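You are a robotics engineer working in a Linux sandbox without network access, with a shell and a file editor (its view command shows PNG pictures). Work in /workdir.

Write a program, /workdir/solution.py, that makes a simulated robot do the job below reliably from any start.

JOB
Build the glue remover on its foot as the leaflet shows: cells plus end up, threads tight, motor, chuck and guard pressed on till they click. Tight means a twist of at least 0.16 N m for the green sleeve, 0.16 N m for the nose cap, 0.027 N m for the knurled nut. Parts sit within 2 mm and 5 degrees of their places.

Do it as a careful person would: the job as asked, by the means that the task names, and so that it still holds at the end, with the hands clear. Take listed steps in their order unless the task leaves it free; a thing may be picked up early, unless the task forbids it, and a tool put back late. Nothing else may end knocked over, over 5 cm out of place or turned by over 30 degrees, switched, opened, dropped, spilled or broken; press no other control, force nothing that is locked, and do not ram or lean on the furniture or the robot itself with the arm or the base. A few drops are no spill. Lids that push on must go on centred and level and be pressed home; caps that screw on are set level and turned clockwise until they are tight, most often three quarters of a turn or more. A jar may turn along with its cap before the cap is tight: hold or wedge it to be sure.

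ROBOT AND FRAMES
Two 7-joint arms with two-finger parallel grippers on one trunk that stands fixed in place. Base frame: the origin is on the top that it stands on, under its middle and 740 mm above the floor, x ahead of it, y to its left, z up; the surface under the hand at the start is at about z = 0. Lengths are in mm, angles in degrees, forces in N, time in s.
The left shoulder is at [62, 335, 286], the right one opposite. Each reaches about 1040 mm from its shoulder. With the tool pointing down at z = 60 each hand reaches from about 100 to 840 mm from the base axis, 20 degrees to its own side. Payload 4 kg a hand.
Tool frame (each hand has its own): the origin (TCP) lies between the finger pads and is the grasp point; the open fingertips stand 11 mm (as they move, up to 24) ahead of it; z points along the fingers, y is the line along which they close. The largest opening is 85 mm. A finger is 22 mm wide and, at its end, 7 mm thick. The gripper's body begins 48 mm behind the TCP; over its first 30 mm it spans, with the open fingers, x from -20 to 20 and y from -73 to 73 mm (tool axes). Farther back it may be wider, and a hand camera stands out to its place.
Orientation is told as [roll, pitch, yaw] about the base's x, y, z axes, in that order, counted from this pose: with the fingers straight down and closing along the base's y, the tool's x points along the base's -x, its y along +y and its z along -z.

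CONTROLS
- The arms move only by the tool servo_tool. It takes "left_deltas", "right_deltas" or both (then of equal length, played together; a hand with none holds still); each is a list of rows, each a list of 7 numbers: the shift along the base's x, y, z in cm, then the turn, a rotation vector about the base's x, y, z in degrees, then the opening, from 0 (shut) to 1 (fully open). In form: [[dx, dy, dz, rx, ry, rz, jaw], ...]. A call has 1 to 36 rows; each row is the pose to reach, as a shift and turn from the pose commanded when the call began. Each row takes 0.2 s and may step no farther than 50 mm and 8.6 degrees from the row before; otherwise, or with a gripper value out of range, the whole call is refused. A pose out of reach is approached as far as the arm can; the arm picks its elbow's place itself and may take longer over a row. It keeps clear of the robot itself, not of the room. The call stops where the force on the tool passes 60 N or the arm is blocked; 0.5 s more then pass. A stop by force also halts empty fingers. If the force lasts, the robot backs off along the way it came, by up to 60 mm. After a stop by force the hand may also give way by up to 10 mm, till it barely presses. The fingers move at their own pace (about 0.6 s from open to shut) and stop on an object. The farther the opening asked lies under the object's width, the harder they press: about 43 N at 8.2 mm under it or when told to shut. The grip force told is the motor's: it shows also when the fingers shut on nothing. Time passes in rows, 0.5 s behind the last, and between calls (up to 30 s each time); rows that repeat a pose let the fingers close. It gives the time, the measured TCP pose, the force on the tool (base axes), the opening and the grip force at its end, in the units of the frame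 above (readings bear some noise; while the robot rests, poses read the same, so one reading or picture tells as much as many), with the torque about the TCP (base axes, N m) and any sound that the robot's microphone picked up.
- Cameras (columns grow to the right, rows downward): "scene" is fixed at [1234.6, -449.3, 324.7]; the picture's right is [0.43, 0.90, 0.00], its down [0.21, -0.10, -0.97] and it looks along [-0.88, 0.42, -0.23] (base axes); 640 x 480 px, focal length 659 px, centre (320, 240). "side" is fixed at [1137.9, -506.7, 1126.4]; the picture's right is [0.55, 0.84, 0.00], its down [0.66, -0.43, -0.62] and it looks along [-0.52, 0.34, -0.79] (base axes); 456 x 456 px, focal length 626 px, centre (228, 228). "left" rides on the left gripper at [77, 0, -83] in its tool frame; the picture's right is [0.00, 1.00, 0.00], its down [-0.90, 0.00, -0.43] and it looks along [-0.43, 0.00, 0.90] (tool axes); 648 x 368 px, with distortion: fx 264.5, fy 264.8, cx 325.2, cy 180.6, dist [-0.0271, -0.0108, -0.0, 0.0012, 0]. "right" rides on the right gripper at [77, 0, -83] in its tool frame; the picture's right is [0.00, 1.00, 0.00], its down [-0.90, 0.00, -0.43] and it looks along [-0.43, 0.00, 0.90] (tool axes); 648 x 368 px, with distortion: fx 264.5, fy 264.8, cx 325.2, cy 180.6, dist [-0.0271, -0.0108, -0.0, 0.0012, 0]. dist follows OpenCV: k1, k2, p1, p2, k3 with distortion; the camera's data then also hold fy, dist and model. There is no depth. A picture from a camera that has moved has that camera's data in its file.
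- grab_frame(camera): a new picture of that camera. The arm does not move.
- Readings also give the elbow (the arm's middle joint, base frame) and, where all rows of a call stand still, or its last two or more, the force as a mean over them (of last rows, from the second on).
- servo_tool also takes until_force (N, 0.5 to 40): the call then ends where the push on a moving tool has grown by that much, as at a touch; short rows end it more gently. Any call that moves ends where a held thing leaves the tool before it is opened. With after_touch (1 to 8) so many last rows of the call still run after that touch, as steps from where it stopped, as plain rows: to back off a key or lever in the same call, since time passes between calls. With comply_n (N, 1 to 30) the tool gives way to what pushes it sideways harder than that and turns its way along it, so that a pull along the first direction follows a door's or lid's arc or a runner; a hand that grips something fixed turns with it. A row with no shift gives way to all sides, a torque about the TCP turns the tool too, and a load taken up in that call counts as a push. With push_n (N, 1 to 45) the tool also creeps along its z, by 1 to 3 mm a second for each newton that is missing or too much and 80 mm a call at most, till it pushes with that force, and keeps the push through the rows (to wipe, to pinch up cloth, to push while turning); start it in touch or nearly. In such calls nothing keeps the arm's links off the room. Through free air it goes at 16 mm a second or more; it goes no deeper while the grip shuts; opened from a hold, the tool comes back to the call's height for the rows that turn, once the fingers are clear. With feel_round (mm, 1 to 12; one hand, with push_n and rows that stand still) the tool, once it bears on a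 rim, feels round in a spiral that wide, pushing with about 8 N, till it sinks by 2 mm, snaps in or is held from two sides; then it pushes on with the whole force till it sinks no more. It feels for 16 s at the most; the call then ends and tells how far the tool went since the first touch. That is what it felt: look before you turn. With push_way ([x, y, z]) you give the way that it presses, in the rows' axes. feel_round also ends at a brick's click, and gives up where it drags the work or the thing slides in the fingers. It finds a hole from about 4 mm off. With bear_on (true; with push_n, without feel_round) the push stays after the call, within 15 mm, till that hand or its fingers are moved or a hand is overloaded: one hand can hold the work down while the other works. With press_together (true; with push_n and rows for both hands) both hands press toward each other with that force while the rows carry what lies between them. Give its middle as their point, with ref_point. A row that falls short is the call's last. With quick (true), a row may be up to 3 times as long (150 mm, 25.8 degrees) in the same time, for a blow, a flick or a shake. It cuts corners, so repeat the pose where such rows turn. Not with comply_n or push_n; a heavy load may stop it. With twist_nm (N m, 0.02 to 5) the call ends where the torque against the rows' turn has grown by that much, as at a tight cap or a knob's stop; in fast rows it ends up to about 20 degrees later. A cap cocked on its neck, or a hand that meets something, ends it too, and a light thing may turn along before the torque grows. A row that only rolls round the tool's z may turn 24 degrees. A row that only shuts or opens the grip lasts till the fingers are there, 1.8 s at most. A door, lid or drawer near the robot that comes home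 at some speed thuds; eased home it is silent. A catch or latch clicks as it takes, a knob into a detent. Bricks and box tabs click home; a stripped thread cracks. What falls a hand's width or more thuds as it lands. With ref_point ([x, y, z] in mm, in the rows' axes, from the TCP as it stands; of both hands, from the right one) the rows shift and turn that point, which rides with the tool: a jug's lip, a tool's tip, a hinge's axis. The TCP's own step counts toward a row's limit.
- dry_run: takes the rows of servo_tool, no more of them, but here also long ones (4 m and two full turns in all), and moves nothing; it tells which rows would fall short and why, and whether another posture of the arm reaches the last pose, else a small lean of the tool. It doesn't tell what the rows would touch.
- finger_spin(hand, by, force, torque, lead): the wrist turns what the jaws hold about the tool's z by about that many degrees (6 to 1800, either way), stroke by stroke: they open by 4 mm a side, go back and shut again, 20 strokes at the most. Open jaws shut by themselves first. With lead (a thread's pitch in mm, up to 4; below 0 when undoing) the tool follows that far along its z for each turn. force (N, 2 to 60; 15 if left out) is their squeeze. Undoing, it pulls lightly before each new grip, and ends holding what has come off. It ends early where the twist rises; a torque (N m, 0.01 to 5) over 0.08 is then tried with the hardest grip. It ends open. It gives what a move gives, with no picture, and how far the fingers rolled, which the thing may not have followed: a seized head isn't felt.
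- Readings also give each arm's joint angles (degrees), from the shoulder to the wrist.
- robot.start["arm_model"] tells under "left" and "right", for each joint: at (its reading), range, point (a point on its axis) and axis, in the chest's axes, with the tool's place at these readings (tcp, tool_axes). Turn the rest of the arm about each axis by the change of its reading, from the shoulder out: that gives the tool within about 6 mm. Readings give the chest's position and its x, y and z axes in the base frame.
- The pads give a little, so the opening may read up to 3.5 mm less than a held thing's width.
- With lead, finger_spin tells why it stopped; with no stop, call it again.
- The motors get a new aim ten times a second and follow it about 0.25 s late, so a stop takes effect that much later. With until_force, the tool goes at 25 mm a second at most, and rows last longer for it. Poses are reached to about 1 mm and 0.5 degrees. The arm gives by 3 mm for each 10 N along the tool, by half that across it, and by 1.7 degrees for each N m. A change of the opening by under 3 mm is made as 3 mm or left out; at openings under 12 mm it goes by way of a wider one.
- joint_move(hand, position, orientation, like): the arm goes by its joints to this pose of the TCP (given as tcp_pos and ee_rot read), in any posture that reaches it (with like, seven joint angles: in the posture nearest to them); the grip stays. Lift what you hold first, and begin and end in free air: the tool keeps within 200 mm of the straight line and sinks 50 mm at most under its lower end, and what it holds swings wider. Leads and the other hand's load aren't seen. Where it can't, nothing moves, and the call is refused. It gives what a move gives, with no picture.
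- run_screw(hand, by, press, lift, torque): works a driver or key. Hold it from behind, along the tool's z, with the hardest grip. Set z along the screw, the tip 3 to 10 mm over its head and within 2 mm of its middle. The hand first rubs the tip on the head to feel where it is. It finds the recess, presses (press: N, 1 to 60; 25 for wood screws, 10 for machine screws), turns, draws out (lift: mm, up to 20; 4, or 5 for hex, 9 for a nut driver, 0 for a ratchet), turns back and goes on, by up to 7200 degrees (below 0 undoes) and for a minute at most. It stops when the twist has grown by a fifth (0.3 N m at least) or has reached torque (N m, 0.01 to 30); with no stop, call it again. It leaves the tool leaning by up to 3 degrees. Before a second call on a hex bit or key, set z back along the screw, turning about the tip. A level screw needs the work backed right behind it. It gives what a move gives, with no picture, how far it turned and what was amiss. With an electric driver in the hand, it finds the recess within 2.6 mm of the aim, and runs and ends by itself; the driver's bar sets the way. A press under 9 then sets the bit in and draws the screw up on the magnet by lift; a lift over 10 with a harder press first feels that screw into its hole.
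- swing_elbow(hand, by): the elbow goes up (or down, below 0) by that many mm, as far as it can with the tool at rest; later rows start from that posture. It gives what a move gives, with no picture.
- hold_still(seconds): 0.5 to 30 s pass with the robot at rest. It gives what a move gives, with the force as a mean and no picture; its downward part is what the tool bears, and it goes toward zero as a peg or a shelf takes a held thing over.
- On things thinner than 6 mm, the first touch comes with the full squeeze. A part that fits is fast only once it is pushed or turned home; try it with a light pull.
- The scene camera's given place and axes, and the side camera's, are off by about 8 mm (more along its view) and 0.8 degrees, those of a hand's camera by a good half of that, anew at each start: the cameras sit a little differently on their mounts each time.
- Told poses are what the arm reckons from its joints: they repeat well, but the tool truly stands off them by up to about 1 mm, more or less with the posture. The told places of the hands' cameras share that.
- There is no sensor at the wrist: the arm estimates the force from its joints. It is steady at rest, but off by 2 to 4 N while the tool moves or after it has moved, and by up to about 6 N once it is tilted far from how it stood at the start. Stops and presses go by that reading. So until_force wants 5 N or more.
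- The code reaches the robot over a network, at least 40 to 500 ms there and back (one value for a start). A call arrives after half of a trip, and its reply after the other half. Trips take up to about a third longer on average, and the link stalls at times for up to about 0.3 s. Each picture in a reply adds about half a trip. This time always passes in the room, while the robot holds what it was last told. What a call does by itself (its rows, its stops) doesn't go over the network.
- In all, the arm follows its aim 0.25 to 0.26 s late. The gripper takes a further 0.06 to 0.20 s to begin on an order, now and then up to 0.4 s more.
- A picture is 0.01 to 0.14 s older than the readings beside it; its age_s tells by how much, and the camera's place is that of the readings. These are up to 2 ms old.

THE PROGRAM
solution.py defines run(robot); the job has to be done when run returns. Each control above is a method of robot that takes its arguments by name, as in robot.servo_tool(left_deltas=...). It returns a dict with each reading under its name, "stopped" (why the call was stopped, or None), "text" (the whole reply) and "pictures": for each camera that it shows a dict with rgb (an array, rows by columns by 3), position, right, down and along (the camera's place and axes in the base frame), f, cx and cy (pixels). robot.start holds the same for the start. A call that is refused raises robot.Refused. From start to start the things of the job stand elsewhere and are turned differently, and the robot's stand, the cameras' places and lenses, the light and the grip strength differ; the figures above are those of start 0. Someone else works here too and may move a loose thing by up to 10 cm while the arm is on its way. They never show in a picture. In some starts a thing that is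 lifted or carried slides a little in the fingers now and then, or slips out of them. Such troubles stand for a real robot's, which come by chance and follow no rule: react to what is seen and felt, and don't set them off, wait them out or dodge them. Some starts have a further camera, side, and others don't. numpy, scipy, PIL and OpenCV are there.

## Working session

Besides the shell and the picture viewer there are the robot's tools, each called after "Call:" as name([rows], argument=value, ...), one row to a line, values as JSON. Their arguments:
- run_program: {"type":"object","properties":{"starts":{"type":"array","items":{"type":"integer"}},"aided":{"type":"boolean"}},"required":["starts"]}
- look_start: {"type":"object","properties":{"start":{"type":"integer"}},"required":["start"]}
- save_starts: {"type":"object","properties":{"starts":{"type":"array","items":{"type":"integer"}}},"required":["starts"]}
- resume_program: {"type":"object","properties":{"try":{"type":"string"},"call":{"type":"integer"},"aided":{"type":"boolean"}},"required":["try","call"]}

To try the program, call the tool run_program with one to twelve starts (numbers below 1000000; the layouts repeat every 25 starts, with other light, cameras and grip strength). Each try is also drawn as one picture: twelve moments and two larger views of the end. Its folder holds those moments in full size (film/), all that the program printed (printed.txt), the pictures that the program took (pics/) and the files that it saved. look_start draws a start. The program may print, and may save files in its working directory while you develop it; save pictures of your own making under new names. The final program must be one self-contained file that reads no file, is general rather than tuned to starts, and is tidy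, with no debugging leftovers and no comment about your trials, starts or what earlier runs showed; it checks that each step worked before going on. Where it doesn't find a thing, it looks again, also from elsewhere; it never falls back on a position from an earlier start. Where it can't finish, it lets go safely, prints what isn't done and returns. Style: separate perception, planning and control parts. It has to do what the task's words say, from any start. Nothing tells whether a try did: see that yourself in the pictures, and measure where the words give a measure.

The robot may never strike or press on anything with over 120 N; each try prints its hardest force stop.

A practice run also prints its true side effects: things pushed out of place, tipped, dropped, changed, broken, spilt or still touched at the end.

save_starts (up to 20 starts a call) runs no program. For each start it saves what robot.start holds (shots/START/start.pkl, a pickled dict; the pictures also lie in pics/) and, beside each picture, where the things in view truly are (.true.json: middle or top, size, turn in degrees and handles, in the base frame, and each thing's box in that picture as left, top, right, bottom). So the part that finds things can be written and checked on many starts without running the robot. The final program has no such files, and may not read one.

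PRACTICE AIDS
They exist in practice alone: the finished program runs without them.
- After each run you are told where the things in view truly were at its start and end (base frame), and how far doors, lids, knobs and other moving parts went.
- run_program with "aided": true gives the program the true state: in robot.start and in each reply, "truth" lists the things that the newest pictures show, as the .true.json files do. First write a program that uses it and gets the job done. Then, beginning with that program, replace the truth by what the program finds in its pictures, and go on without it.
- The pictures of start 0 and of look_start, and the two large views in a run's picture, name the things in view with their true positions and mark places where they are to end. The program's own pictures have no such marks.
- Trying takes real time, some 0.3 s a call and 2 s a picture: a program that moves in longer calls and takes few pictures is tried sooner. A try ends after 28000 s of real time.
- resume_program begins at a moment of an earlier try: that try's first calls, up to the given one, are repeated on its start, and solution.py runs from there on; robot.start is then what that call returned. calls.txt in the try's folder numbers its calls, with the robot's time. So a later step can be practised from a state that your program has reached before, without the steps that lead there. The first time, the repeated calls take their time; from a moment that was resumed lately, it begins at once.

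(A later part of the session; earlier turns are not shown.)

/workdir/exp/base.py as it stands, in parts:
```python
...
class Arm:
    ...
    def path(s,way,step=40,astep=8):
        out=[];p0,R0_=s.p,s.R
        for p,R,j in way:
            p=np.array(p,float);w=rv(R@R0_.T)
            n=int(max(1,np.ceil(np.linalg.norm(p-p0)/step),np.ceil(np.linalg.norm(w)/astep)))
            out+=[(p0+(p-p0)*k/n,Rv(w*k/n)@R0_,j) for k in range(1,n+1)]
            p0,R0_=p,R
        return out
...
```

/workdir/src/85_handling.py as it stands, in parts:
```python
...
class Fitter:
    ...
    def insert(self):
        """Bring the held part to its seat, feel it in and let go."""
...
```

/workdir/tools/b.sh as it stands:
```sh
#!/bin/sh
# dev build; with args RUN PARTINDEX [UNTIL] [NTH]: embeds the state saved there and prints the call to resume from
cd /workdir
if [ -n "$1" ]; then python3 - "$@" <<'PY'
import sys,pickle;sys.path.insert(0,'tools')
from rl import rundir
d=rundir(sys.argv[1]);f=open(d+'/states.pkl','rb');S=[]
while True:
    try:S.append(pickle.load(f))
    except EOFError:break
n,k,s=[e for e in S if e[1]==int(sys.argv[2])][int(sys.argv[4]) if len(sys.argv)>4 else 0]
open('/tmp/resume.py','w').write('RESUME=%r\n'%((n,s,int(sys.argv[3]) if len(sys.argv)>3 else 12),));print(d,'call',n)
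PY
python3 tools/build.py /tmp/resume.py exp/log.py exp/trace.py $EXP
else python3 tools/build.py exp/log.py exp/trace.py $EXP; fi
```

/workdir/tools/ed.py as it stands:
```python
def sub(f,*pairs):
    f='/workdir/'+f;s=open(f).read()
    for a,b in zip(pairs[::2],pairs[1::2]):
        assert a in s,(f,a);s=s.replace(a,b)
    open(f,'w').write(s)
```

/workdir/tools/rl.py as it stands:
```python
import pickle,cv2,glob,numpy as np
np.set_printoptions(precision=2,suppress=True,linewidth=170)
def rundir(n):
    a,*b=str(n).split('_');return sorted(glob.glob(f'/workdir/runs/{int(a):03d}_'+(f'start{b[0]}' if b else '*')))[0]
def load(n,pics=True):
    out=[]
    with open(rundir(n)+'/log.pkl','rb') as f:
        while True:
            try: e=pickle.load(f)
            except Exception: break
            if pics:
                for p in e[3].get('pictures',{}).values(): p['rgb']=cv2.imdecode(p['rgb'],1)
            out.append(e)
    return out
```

```bash
cd /workdir && cat src/50_kinematics.py
```

```text
# ======================================================================================
# Planning: the arms' kinematics and what they have to keep clear of
# ======================================================================================

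def turns_about(axis, degrees):
    """One rotation matrix for each angle."""
    K = np.cross(np.eye(3), axis)
    angle = np.radians(degrees)[:, None, None]
    return np.eye(3) + np.sin(angle) * K + (1 - np.cos(angle)) * (K @ K)


def zyz_angles(R, branch):
    """Euler angles z, y, z of each matrix; the middle one has the sign of branch."""
    return np.degrees([np.arctan2(branch * R[:, 1, 2], branch * R[:, 0, 2]),
                       branch * np.arccos(R[:, 2, 2].clip(-1, 1)),
                       np.arctan2(branch * R[:, 2, 1], -branch * R[:, 2, 0])]).T


def stacked(poses):
    return np.array([pose.p for pose in poses]), np.array([pose.R for pose in poses])


class Chain:
    """Kinematics of one arm. All methods work on many postures at once."""

    HAND_BALLS = np.array([[0, 0, -260, 44], [0, 0, -210, 42], [0, 0, -160, 42], [0, 0, -115, 44], [0, 0, -80, 46],
                           [74, 0, -97, 32], [58, 22, -154, 34], [58, -22, -154, 34], [-42, 0, -92, 30],
                           [0, 52, -75, 30], [0, -52, -75, 30], [0, 54, -38, 28], [0, -54, -38, 28],
                           [0, 46, -2, 20], [0, -46, -2, 20], [0, 0, 5, 24]], float)
    LINK_BALLS = [(1, 3, share, radius) for share, radius in ((0.2, 62), (0.4, 52), (0.6, 52), (0.8, 60), (1, 68))] \
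        + [(3, 5, share, radius) for share, radius in ((0.25, 58), (0.5, 48), (0.75, 48), (1, 54))]

    def __init__(self, start, side):
        model = start["arm_model"][side]
        chest = Pose(start["chest position"], np.array(start["chest axes"]).T)
        self.at = np.array(model["at"], float)
        self.low, self.high = np.array(model["range"], float).T
        self.points, self.axes = chest(model["point"]), unit(np.array(model["axis"]) @ chest.R.T)
        self.tool = chest @ Pose(model["tcp"], Rotation.from_matrix(np.array(model["tool_axes"]).T).as_matrix())
        p, R, joints, axes = self.forward(np.zeros(7))
        self.straight_tool, self.sense = R[0], np.sign(axes[0, :, 1] + axes[0, :, 2])
        self.shoulder = np.array([*joints[0, 0, :2], joints[0, 1, 2]])
        self.upper, self.fore, self.hand = np.diff([*joints[0, [1, 3, 5], 2], p[0, 2]])
        self.base = np.array([[*self.shoulder[:2], z, r] for z, r in ((40, 54), (110, 54), (190, 56), (280, 66))])
        self.radii = np.array([ball[3] for ball in self.LINK_BALLS] + list(self.HAND_BALLS[:, 3]))

    def forward(self, q):
        """The tool's place and axes, and a point on each joint and its axis."""
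        q = np.atleast_2d(q)
        R, shift, joints, axes = np.tile(np.eye(3), (len(q), 1, 1)), np.zeros((len(q), 3)), [], []
        for j in range(7):
            joints.append(R @ self.points[j] + shift)
            axes.append(R @ self.axes[j])
            R = R @ turns_about(self.axes[j], q[:, j] - self.at[j])
            shift = joints[-1] - R @ self.points[j]
        return R @ self.tool.p + shift, R @ self.tool.R, np.stack(joints, 1), np.stack(axes, 1)

    def pose(self, q):
        p, R, _, _ = self.forward(q)
        return Pose(p[0], R[0])

    def balls(self, q):
        """Centres of the balls that cover the links and the hand."""
        p, R, joints, _ = self.forward(q)
        links = [joints[:, a] + share * (joints[:, b] - joints[:, a]) for a, b, share, _ in self.LINK_BALLS]
        return np.concatenate([np.stack(links, 1), p[:, None] + self.HAND_BALLS[:, :3] @ R.transpose(0, 2, 1)], 1)

    def solve(self, p, R, q, steps=6):
        """Move postures the least that brings the tool to the poses; also tells which got there."""
        q = np.array(np.atleast_2d(q), float)
        for step in range(steps + 1):
            at, axes_at, joints, axes = self.forward(q)
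            error = np.hstack([(p - at) / 300, Rotation.from_matrix(R @ axes_at.transpose(0, 2, 1)).as_rotvec()])
            if step < steps:
                J = np.concatenate([np.cross(axes, at[:, None] - joints) / 300, axes], 2)
                move = (J @ np.linalg.solve(J.transpose(0, 2, 1) @ J + 3e-4 * np.eye(6), error[..., None]))[..., 0]
                q += np.degrees(move * np.minimum(1, 0.35 / np.abs(move).max(1, keepdims=True).clip(1e-9)))
        return q, norm(error) < 1.0 / 300

    def slack(self, q):
        """Degrees from each posture to the nearest end of a joint; a stretched elbow is an end."""
        return np.minimum(np.minimum(q - self.low, self.high - q).min(-1), q[..., 3] - 14)

    def postures(self, poses, swivels=(0, -20, 20, -40, 40, -62, 62, -85, 85)):
        """All postures for these tool poses, as (index of the pose, joint angles)."""
        p, R = stacked(poses)
        line = p - R[:, :, 2] * self.hand - self.shoulder
        span = norm(line)
        near = np.flatnonzero((span < self.upper + self.fore - 3) & (span > 235))
        index, swivel = np.repeat(near, len(swivels)), np.radians(np.tile(swivels, len(near)))[:, None]
        if not len(index):
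            return index, np.zeros((0, 7))
        along, span = unit(line[index]), span[index, None]
        lift = np.arccos((self.upper ** 2 + span ** 2 - self.fore ** 2) / (2 * self.upper * span))
        up = unit(Z - along * along[:, 2:] + 1e-6)
        upper = along * np.cos(lift) + (up * np.cos(swivel) + np.cross(along, up) * np.sin(swivel)) * np.sin(lift)
        fore = unit(line[index] - upper * self.upper)
        hinge = unit(np.cross(upper, fore))
        shoulder = np.stack([np.cross(hinge, upper), hinge, upper], -1)
        elbow = np.degrees(np.arccos((upper * fore).sum(1).clip(-1, 1)))
        wrist = (shoulder @ turns_about(Y, elbow)).transpose(0, 2, 1) @ R[index] @ self.straight_tool.T
        q = np.vstack([np.c_[zyz_angles(shoulder, a), elbow, zyz_angles(wrist, b)] for a in (1, -1) for b in (1, -1)])
        index, q = np.tile(index, 4), q * self.sense
        keep = (self.slack(q) > -3) & (np.abs(q[:, 0]) < 135) & (np.abs(q[:, 2]) < 140)
        if not keep.any():
            return index[keep], q[keep]
        index = index[keep]
        q, reached = self.solve(p[index], R[index], q[keep], 3)
        keep = reached & (self.slack(q) > 2)
        return index[keep], q[keep]

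    def awkwardness(self, q):
        """A cost for postures: joints near their ends, a low elbow, a wrist bent the other way."""
        room = np.minimum(q - self.low, self.high - q)
        elbow = self.forward(q)[2][:, 3]
        return (np.maximum(0, 1 - room / [30, 20, 30, 18, 35, 20, 35]) ** 2).sum(1) * 2 \
            + np.maximum(0, 620 - elbow[:, 2]) / 400 + np.abs(q[:, 2]) / 200 + np.abs(q[:, 4]) / 300 \
            + 0.3 * (q[:, 5] < 0) + np.maximum(0, 35 - q[:, 3]) / 30


def hand_boxes(width, opening):
    """Boxes (lower and upper corners) round a hand whose fingers move between two widths."""
    tip, short, inner, outer = fingertip(width), fingertip(opening), width / 2, opening / 2
    half = [[[-11, inner, short - 38], [11, outer + 7.5, tip]],
            [[-7.5, inner + 6, short - 38], [7.5, outer + 14, tip - 7]],
            [[-20, inner - 4, short - 58], [20, outer + 34, tip - 35]],
            [[-23, 0, -98], [23, max(outer + 35, 69), -44]]]
    boxes = half + [[[a[0], -b[1], a[2]], [b[0], -a[1], b[2]]] for a, b in half]
    return np.array(boxes + [[[-44, -48, -310], [44, 48, -56]], [[30, -24, -127], [106, 24, -67]],
                             [[-65, -23, -120], [-30, 23, -64]], [[30, -52, -175], [95, 52, -133]]], float)


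def box_gap(boxes, points):
    """Distance from the nearest of the points to the nearest of the boxes."""
    if not len(points):
        return np.inf
    return float(norm(np.maximum(np.maximum(boxes[:, None, 0] - points, points - boxes[:, None, 1]), 0)).min())


def box_corners(boxes):
    return np.concatenate([boxes[:, pick, [0, 1, 2]] for pick in itertools.product((0, 1), repeat=3)])


class Obstacles:
    """The table, walls, the mast, the other arm and the things, as one arm has to avoid them."""

    MAST = np.array([[0, 0, 30, 56], [-15, 0, 105, 72]] + [[-25 - 13.5 * k, 0, 140 + 63 * k, 42] for k in range(13)])

    def __init__(self, chain, walls, other_balls, points):
        self.chain, self.walls, self.points = chain, walls, np.reshape(points, (-1, 3))
        self.fixed = np.vstack([self.MAST, other_balls])
        self.tree = cKDTree(self.points) if len(self.points) else None

    def arm_gap(self, q, with_hand=True, load=None):
        """Clearance of each posture. Without the hand, its nearness to table and things is left to
        hand_gap. load is a held thing, as a ball (x, y, z, r) in the tool frame."""
        chain, links = self.chain, len(self.chain.LINK_BALLS)
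        centres, radii = chain.balls(q), chain.radii
        if load is not None:
            p, R, _, _ = chain.forward(q)
            centres, radii = np.concatenate([centres, (p + R @ load[:3])[:, None]], 1), np.r_[radii, load[3]]
        gaps = (norm(centres[:, :, None] - self.fixed[:, :3]) - self.fixed[:, 3]).min(2) - radii
        for normal, offset in self.walls:
            gaps = np.minimum(gaps, offset - centres @ normal - radii)
        own = np.concatenate([np.broadcast_to(chain.base[:, :3], (len(centres), 4, 3)), centres[:, :3]], 1)
        own_gaps = (norm(centres[:, :, None] - own[:, None]) - np.r_[chain.base[:, 3], radii[:3]]).min(2) - radii
        gaps[:, links - 1:] = np.minimum(gaps, own_gaps)[:, links - 1:]
        count = len(radii) if with_hand else links + 2
        near = centres[:, :count, 2]
        if self.tree is not None:
            near = np.minimum(near, self.tree.query(centres[:, :count], distance_upper_bound=140)[0])
        gaps[:, :count] = np.minimum(gaps[:, :count], near - radii[:count])
        return gaps.min(1)

    def hand_gap(self, poses, boxes):
        """The least clearance, up to 5 mm, between the things and the hand's boxes at these tool poses."""
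        gap, corners = 5.0, box_corners(boxes)
        for pose in poses:
            if pose(corners)[:, 2].min() < MAT_TOP - 0.1:
                return 0.0
            local = pose.local(self.points[self.points[:, 2] > pose(corners)[:, 2].min() - 5])
            gap = min(gap, box_gap(boxes, local[((local > corners.min(0) - 5) & (local < corners.max(0) + 5)).all(1)]))
            if gap == 0:
                break
        return gap

    def route(self, start, goal, load=None):
        """Postures that lead from start to goal in straight, free joint moves, or None."""
        ends = self.arm_gap(np.array([start, goal]), load=load)

        def free(a, b):
            q = np.linspace(a, b, int(np.abs(b - a).max() / 2.5) + 2)
            needed = np.minimum(28.0, np.minimum(ends[0] - 3 + 0.6 * norm(q - start), ends[1] - 3 + 0.6 * norm(q - goal)))
            return bool((self.arm_gap(q, load=load) > needed).all())

        if free(start, goal):
            return [goal]
        random = np.random.default_rng(0)
        trees = [[[start]], [[goal]]]
        for spread in np.linspace(12, 70, 24):
            vias = start + random.uniform(0, 1, (60, 1)) * (goal - start) + random.normal(0, spread, (60, 7))
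            vias = vias[self.chain.slack(vias) > 3]
            vias = vias[self.arm_gap(vias, load=load) > 35] if len(vias) else vias
            for via in sorted(vias, key=lambda v: norm(v - start) + norm(v - goal))[:8]:
                joined = []
                for tree in trees:
                    paths = sorted(tree, key=lambda path: norm(path[-1] - via) + 40 * len(path))[:3]
                    path = next((path for path in paths if free(path[-1], via)), None)
                    joined.append(path)
                    if path:
                        tree.append(path + [via])
                if all(joined):
                    return joined[0][1:] + [via] + joined[1][::-1]
        return None
```

Call:
run_program(starts=[0,7,12,15], aided=true)

```text
start 0: the program ran to its end; ended at 61 s after 17 calls; force stops 0; side effects: none; picture: runs/035_start0/film.png
truly, at the start (base frame, mm): purple cell middle [349.0, 24.0, 18.0], turned -151.0 degrees; purple cell middle [306.0, -209.0, 18.0], turned 15.0 degrees; contact bridge middle [88.0, 158.0, 8.0], turned 36.0 degrees; round board middle [549.0, -14.0, 27.0], turned -11.0 degrees; motor cup middle [152.0, -142.0, 8.0], turned -91.0 degrees; steel rod middle [706.0, -43.0, 28.0], turned -11.0 degrees; silver motor middle [424.0, -105.0, 14.0], turned -158.0 degrees; green sleeve middle [218.0, -68.0, 23.0], turned -100.0 degrees; nose cap middle [317.0, 134.0, 10.0], turned -33.0 degrees; brass chuck middle [749.0, -109.0, 6.0], turned 58.0 degrees; knurled nut middle [332.0, 71.0, 6.0], turned 109.0 degrees; rod guard middle [446.0, 48.0, 10.0], turned -21.0 degrees; leaflet middle [426.0, 291.0, 133.0], turned 2.0 degrees; parts block middle [623.0, -28.0, 13.0], turned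 -11.0 degrees
truly, at the end (base frame, mm): purple cell middle [349.0, 24.0, 18.0], turned -151.0 degrees; purple cell middle [306.0, -209.0, 18.0], turned 15.0 degrees; contact bridge middle [88.0, 158.0, 8.0], turned 36.0 degrees; round board middle [549.0, -14.0, 27.0], turned -11.0 degrees; motor cup middle [152.0, -142.0, 8.0], turned -91.0 degrees; steel rod middle [706.0, -43.0, 28.0], turned -11.0 degrees; silver motor middle [424.0, -105.0, 14.0], turned -158.0 degrees; green sleeve middle [218.0, -68.0, 23.0], turned -100.0 degrees; nose cap middle [317.0, 134.0, 10.0], turned -33.0 degrees; brass chuck middle [749.0, -109.0, 6.0], turned 58.0 degrees; knurled nut middle [332.0, 71.0, 6.0], turned 109.0 degrees; rod guard middle [446.0, 48.0, 10.0], turned -21.0 degrees
^^^^^^
  File "solution.py", line 2527, in run
    job.work()
    ~~~~~~~~^^
  File "solution.py", line 2379, in work
    self.attempt(self.crew.survey)
    ~~~~~~~~~~~~^^^^^^^^^^^^^^^^^^
  File "solution.py", line 2370, in attempt
    return step(*arguments)
  File "solution.py", line 2580, in w
    try: o = fn(*a, **k)
             ~~^^^^^^^^^
  File "solution.py", line 2018, in survey
    views = [view for _, view in self.overviews([scene.foot([x, y, 0]) for x, y in self.SURVEY], 330, 0)]
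                                 ~~~~~~~~~~~~~~^^^^^^^^^^^^^^^^^^^^^^^^^^^^^^^^^^^^^^^^^^^^^^^^^^^^^^^^^
  File "solution.py", line 2010, in overviews
    view = self.observe(place * [1, 1, 0], distance, 25 if again else slant, [view] * again)
                                                                             ~~~~~~~^~~~~~~
TypeError: can't multiply sequence by non-int of type 'numpy.bool'

clock 60 calls 17 cpu 15

start 7: the program ran to its end; ended at 61 s after 17 calls; force stops 0; side effects: none; picture: runs/035_start7/film.png
truly, at the start (base frame, mm): purple cell middle [410.0, -62.0, 18.0], turned 116.0 degrees; purple cell middle [456.0, 177.0, 18.0], turned 45.0 degrees; contact bridge middle [257.0, 26.0, 8.0], turned 144.0 degrees; round board middle [221.0, -57.0, 27.0], turned -87.0 degrees; motor cup middle [394.0, 338.0, 8.0], turned 23.0 degrees; steel rod middle [229.0, -216.0, 28.0], turned -87.0 degrees; silver motor middle [321.0, 153.0, 14.0], turned -14.0 degrees; green sleeve middle [258.0, 235.0, 23.0], turned -83.0 degrees; nose cap middle [304.0, -279.0, 10.0], turned -175.0 degrees; brass chuck middle [190.0, -232.0, 6.0], turned 77.0 degrees; knurled nut middle [381.0, -252.0, 6.0], turned -179.0 degrees; rod guard middle [365.0, 43.0, 10.0], turned -177.0 degrees; leaflet middle [620.0, 147.0, 133.0], turned -85.0 degrees; parts block middle [224.0, -132.0, 13.0], turned -87.0 degrees
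truly, at the end (base frame, mm): purple cell middle [410.0, -62.0, 18.0], turned 116.0 degrees; purple cell middle [456.0, 177.0, 18.0], turned 45.0 degrees; contact bridge middle [257.0, 26.0, 8.0], turned 144.0 degrees; round board middle [221.0, -57.0, 27.0], turned -87.0 degrees; motor cup middle [394.0, 338.0, 8.0], turned 23.0 degrees; steel rod middle [229.0, -216.0, 28.0], turned -87.0 degrees; silver motor middle [321.0, 153.0, 14.0], turned -14.0 degrees; green sleeve middle [258.0, 235.0, 23.0], turned -83.0 degrees; nose cap middle [304.0, -279.0, 10.0], turned -175.0 degrees; brass chuck middle [190.0, -232.0, 6.0], turned 77.0 degrees; knurled nut middle [381.0, -252.0, 6.0], turned -179.0 degrees; rod guard middle [365.0, 43.0, 10.0], turned -177.0 degrees
^^^^^^
  File "solution.py", line 2527, in run
    job.work()
    ~~~~~~~~^^
  File "solution.py", line 2379, in work
    self.attempt(self.crew.survey)
    ~~~~~~~~~~~~^^^^^^^^^^^^^^^^^^
  File "solution.py", line 2370, in attempt
    return step(*arguments)
  File "solution.py", line 2580, in w
    try: o = fn(*a, **k)
             ~~^^^^^^^^^
  File "solution.py", line 2018, in survey
    views = [view for _, view in self.overviews([scene.foot([x, y, 0]) for x, y in self.SURVEY], 330, 0)]
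                                 ~~~~~~~~~~~~~~^^^^^^^^^^^^^^^^^^^^^^^^^^^^^^^^^^^^^^^^^^^^^^^^^^^^^^^^^
  File "solution.py", line 2010, in overviews
    view = self.observe(place * [1, 1, 0], distance, 25 if again else slant, [view] * again)
                                                                             ~~~~~~~^~~~~~~
TypeError: can't multiply sequence by non-int of type 'numpy.bool'

clock 60 calls 17 cpu 15

start 12: the program ran to its end; ended at 58 s after 15 calls; force stops 0; side effects: none; picture: runs/035_start12/film.png
truly, at the start (base frame, mm): purple cell middle [274.0, 46.0, 18.0], turned -103.0 degrees; purple cell middle [282.0, 121.0, 18.0], turned 146.0 degrees; contact bridge middle [390.0, 125.0, 8.0], turned -29.0 degrees; round board middle [591.0, -203.0, 27.0], turned 30.0 degrees; motor cup middle [375.0, -74.0, 8.0], turned -138.0 degrees; steel rod middle [730.0, -123.0, 28.0], turned 30.0 degrees; silver motor middle [425.0, 15.0, 14.0], turned -93.0 degrees; green sleeve middle [282.0, -134.0, 23.0], turned -36.0 degrees; nose cap middle [416.0, -170.0, 10.0], turned 116.0 degrees; brass chuck middle [605.0, -247.0, 6.0], turned -141.0 degrees; knurled nut middle [739.0, 81.0, 6.0], turned 129.0 degrees; rod guard middle [600.0, -4.0, 10.0], turned -164.0 degrees; leaflet middle [455.0, 317.0, 133.0], turned 3.0 degrees; parts block middle [656.0, -165.0, 13.0], turned 30.0 degrees
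truly, at the end (base frame, mm): purple cell middle [274.0, 46.0, 18.0], turned -103.0 degrees; purple cell middle [282.0, 121.0, 18.0], turned 146.0 degrees; contact bridge middle [390.0, 125.0, 8.0], turned -29.0 degrees; round board middle [591.0, -203.0, 27.0], turned 30.0 degrees; motor cup middle [375.0, -74.0, 8.0], turned -138.0 degrees; steel rod middle [730.0, -123.0, 28.0], turned 30.0 degrees; silver motor middle [425.0, 15.0, 14.0], turned -93.0 degrees; green sleeve middle [282.0, -134.0, 23.0], turned -36.0 degrees; nose cap middle [416.0, -170.0, 10.0], turned 116.0 degrees; brass chuck middle [605.0, -247.0, 6.0], turned -141.0 degrees; knurled nut middle [739.0, 81.0, 6.0], turned 129.0 degrees; rod guard middle [600.0, -4.0, 10.0], turned -164.0 degrees
^^^^^^
  File "solution.py", line 2527, in run
    job.work()
    ~~~~~~~~^^
  File "solution.py", line 2379, in work
    self.attempt(self.crew.survey)
    ~~~~~~~~~~~~^^^^^^^^^^^^^^^^^^
  File "solution.py", line 2370, in attempt
    return step(*arguments)
  File "solution.py", line 2580, in w
    try: o = fn(*a, **k)
             ~~^^^^^^^^^
  File "solution.py", line 2018, in survey
    views = [view for _, view in self.overviews([scene.foot([x, y, 0]) for x, y in self.SURVEY], 330, 0)]
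                                 ~~~~~~~~~~~~~~^^^^^^^^^^^^^^^^^^^^^^^^^^^^^^^^^^^^^^^^^^^^^^^^^^^^^^^^^
  File "solution.py", line 2010, in overviews
    view = self.observe(place * [1, 1, 0], distance, 25 if again else slant, [view] * again)
                                                                             ~~~~~~~^~~~~~~
TypeError: can't multiply sequence by non-int of type 'numpy.bool'

clock 58 calls 15 cpu 15

start 15: the program ran to its end; ended at 58 s after 17 calls; force stops 0; side effects: none; picture: runs/035_start15/film.png
truly, at the start (base frame, mm): purple cell middle [559.0, -28.0, 18.0], turned -101.0 degrees; purple cell middle [837.0, -28.0, 18.0], turned -89.0 degrees; contact bridge middle [788.0, -7.0, 8.0], turned 176.0 degrees; round board middle [490.0, 75.0, 27.0], turned -180.0 degrees; motor cup middle [573.0, 155.0, 8.0], turned 23.0 degrees; steel rod middle [330.0, 74.0, 28.0], turned -180.0 degrees; silver motor middle [621.0, -34.0, 14.0], turned -38.0 degrees; green sleeve middle [942.0, 145.0, 23.0], turned 164.0 degrees; nose cap middle [398.0, -12.0, 10.0], turned -35.0 degrees; brass chuck middle [459.0, -50.0, 6.0], turned -4.0 degrees; knurled nut middle [573.0, 81.0, 7.0], turned -1.0 degrees; rod guard middle [555.0, 258.0, 10.0], turned -68.0 degrees; parts block middle [415.0, 75.0, 13.0], turned -180.0 degrees; leaflet middle [580.0, -211.0, 133.0], turned 180.0 degrees
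truly, at the end (base frame, mm): purple cell middle [559.0, -28.0, 18.0], turned -101.0 degrees; purple cell middle [837.0, -28.0, 18.0], turned -89.0 degrees; contact bridge middle [788.0, -7.0, 8.0], turned 176.0 degrees; round board middle [490.0, 75.0, 27.0], turned -180.0 degrees; motor cup middle [573.0, 155.0, 8.0], turned 23.0 degrees; steel rod middle [330.0, 74.0, 28.0], turned -180.0 degrees; silver motor middle [621.0, -34.0, 14.0], turned -38.0 degrees; green sleeve middle [942.0, 145.0, 23.0], turned 164.0 degrees; nose cap middle [398.0, -12.0, 10.0], turned -35.0 degrees; brass chuck middle [459.0, -50.0, 6.0], turned -4.0 degrees; knurled nut middle [573.0, 81.0, 7.0], turned -1.0 degrees; rod guard middle [555.0, 258.0, 10.0], turned -68.0 degrees
^^^^^^
  File "solution.py", line 2527, in run
    job.work()
    ~~~~~~~~^^
  File "solution.py", line 2379, in work
    self.attempt(self.crew.survey)
    ~~~~~~~~~~~~^^^^^^^^^^^^^^^^^^
  File "solution.py", line 2370, in attempt
    return step(*arguments)
  File "solution.py", line 2580, in w
    try: o = fn(*a, **k)
             ~~^^^^^^^^^
  File "solution.py", line 2018, in survey
    views = [view for _, view in self.overviews([scene.foot([x, y, 0]) for x, y in self.SURVEY], 330, 0)]
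                                 ~~~~~~~~~~~~~~^^^^^^^^^^^^^^^^^^^^^^^^^^^^^^^^^^^^^^^^^^^^^^^^^^^^^^^^^
  File "solution.py", line 2010, in overviews
    view = self.observe(place * [1, 1, 0], distance, 25 if again else slant, [view] * again)
                                                                             ~~~~~~~^~~~~~~
TypeError: can't multiply sequence by non-int of type 'numpy.bool'

clock 57 calls 17 cpu 15
```

```bash
cd /workdir && python3 - <<'E'
import sys;sys.path.insert(0,'tools')
from ed import sub
sub('src/80_looking.py','[view] * again)','[view] if again else [])')
E
grep -n '\] \* ' src/*.py | grep -v 'np\.\|Z \*' | cut -c1-190; tools/b.sh
```

```text
src/20_shapes.py:42:                before, after = (((n[0] * out + n[1] * Z) * sight).sum(1) for n in self.normals[[i - 1, i]])
src/20_shapes.py:57:                        a, b = self.at + r * out + z * Z, self.at + end[0] * out + end[1] * Z
src/20_shapes.py:72:                    found.append((points, self.normals[i, 0] * out + self.normals[i, 1] * Z,
src/20_shapes.py:141:        hidden[passing] = self.contains(points[passing, None] + sight[passing, None] * steps[..., None]).any(1)
src/30_vision.py:222:            + unit(edges[k]) @ [[0, -1], [1, 0]] * (2.5 + 1.5 * view.scale(pose.p))
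src/30_vision.py:253:        turned = pose.turned(turn(axes[:, 2] * angle), pose(shape.middle))
src/30_vision.py:277:    line = pixels[:, None] + offsets[:, None] * normals[:, None]
src/35_search.py:201:    closing = unit(tool.R[:, 1] * [1, 1, 0])
src/40_scene.py:29:            + [(BLOCK, self.block), (PEDESTAL, self.block)] * (self.block is not None) \
src/40_scene.py:103:            guesses = [hint] * (hint is not None) + list(self._guesses(part, views, grid))
src/40_scene.py:161:            return [(score - 0.06, pose)] * bool(part.leans(pose) or self.underfoot(part, pose)) \
src/50_kinematics.py:87:        line = p - R[:, :, 2] * self.hand - self.shoulder
src/60_planning.py:10:        poses.append(Pose(target - R[:, 2] * distance, R) @ camera.inv())
src/62_grasps.py:31:    places = across[:, None] * R[:, 0] + along[:, None] * R[:, 2]
src/62_grasps.py:81:        return [Hold(pose, part.knobs, 1.0, True, (90, 270))] * (not goal)
src/62_grasps.py:204:        slopes = [UP, 68, 80] + [SIDE] * (SIDE in part.rests) + [part.rest_of(start)]
src/70_control.py:74:        return self.play(poses + [last] * rest, opening, **options)
src/70_control.py:77:        self.play([self.aim] * 3, opening)
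src/70_control.py:90:            self.play([self.aim.shifted(0.8 * miss)] * 2)
src/80_looking.py:137:        for count, (distance, slant) in enumerate([(300, 0), (185, 25), (185, 25), (185, 25), (185, 42), (185, 25)] * 2):
2658 lines
```

Call:
run_program(starts=[0,7], aided=true)

```text
start 0: the program ran to its end; ended at 1512 s after 617 calls; force stops 0; side effects: none; picture: runs/036_start0/film.png
truly, at the start (base frame, mm): purple cell middle [349.0, 24.0, 18.0], turned -151.0 degrees; purple cell middle [306.0, -209.0, 18.0], turned 15.0 degrees; contact bridge middle [88.0, 158.0, 8.0], turned 36.0 degrees; round board middle [549.0, -14.0, 27.0], turned -11.0 degrees; motor cup middle [152.0, -142.0, 8.0], turned -91.0 degrees; steel rod middle [706.0, -43.0, 28.0], turned -11.0 degrees; silver motor middle [424.0, -105.0, 14.0], turned -158.0 degrees; green sleeve middle [218.0, -68.0, 23.0], turned -100.0 degrees; nose cap middle [317.0, 134.0, 10.0], turned -33.0 degrees; brass chuck middle [749.0, -109.0, 6.0], turned 58.0 degrees; knurled nut middle [332.0, 71.0, 6.0], turned 109.0 degrees; rod guard middle [446.0, 48.0, 10.0], turned -21.0 degrees; leaflet middle [426.0, 291.0, 133.0], turned 2.0 degrees; parts block middle [623.0, -28.0, 13.0], turned -11.0 degrees
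truly, at the end (base frame, mm): purple cell middle [391.0, -35.0, 36.0], turned -165.0 degrees; purple cell middle [410.0, -35.0, 36.0], turned 65.0 degrees; contact bridge middle [400.0, -35.0, 57.0], turned -2.0 degrees; round board middle [400.0, -35.0, 59.0], turned -1.0 degrees; motor cup middle [400.0, -35.0, 66.0], turned 177.0 degrees; silver motor middle [400.0, -35.0, 95.0], turned -79.0 degrees; green sleeve middle [400.0, -35.0, 61.0], turned -60.0 degrees; nose cap middle [400.0, -35.0, 104.0], turned -52.0 degrees; brass chuck middle [400.0, -35.0, 126.0], turned -115.0 degrees; knurled nut middle [400.0, -35.0, 136.0], turned 53.0 degrees; rod guard middle [400.0, -35.0, 145.0], turned 66.0 degrees
[617] The glue remover is built.
clock 1512 calls 617 cpu 145

start 7: the program ran to its end; ended at 1689 s after 627 calls; force stops 0; side effects: none; picture: runs/036_start7/film.png
truly, at the start (base frame, mm): purple cell middle [410.0, -62.0, 18.0], turned 116.0 degrees; purple cell middle [456.0, 177.0, 18.0], turned 45.0 degrees; contact bridge middle [257.0, 26.0, 8.0], turned 144.0 degrees; round board middle [221.0, -57.0, 27.0], turned -87.0 degrees; motor cup middle [394.0, 338.0, 8.0], turned 23.0 degrees; steel rod middle [229.0, -216.0, 28.0], turned -87.0 degrees; silver motor middle [321.0, 153.0, 14.0], turned -14.0 degrees; green sleeve middle [258.0, 235.0, 23.0], turned -83.0 degrees; nose cap middle [304.0, -279.0, 10.0], turned -175.0 degrees; brass chuck middle [190.0, -232.0, 6.0], turned 77.0 degrees; knurled nut middle [381.0, -252.0, 6.0], turned -179.0 degrees; rod guard middle [365.0, 43.0, 10.0], turned -177.0 degrees; leaflet middle [620.0, 147.0, 133.0], turned -85.0 degrees; parts block middle [224.0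, -132.0, 13.0], turned -87.0 degrees
truly, at the end (base frame, mm): purple cell middle [315.0, 40.0, 36.0], turned 131.0 degrees; purple cell middle [315.0, 60.0, 36.0], turned 71.0 degrees; contact bridge middle [315.0, 50.0, 57.0], turned 87.0 degrees; round board middle [315.0, 50.0, 59.0], turned -93.0 degrees; motor cup middle [315.0, 50.0, 66.0], turned 84.0 degrees; silver motor middle [315.0, 50.0, 95.0], turned 136.0 degrees; green sleeve middle [315.0, 50.0, 61.0], turned -30.0 degrees; nose cap middle [315.0, 50.0, 104.0], turned -111.0 degrees; brass chuck middle [315.0, 50.0, 126.0], turned -82.0 degrees; knurled nut middle [315.0, 50.0, 136.0], turned 156.0 degrees; rod guard middle [315.0, 50.0, 145.0], turned -120.0 degrees
[627] The glue remover is built.
clock 1688 calls 627 cpu 145
```

```bash
cd /workdir; python3 tools/drops.py 36; cat runs/036_start7/printed.txt | tail -5; rm -rf /tmp/src_run36; cp -r src /tmp/src_run36; mkdir -p keep; cp -r src keep/src_run36
```

```text
36_0 carries 14 grip 42.7
36_7 carries 14 grip 38.7
[627] The glue remover is built.
clock 1688 calls 627 cpu 145
```

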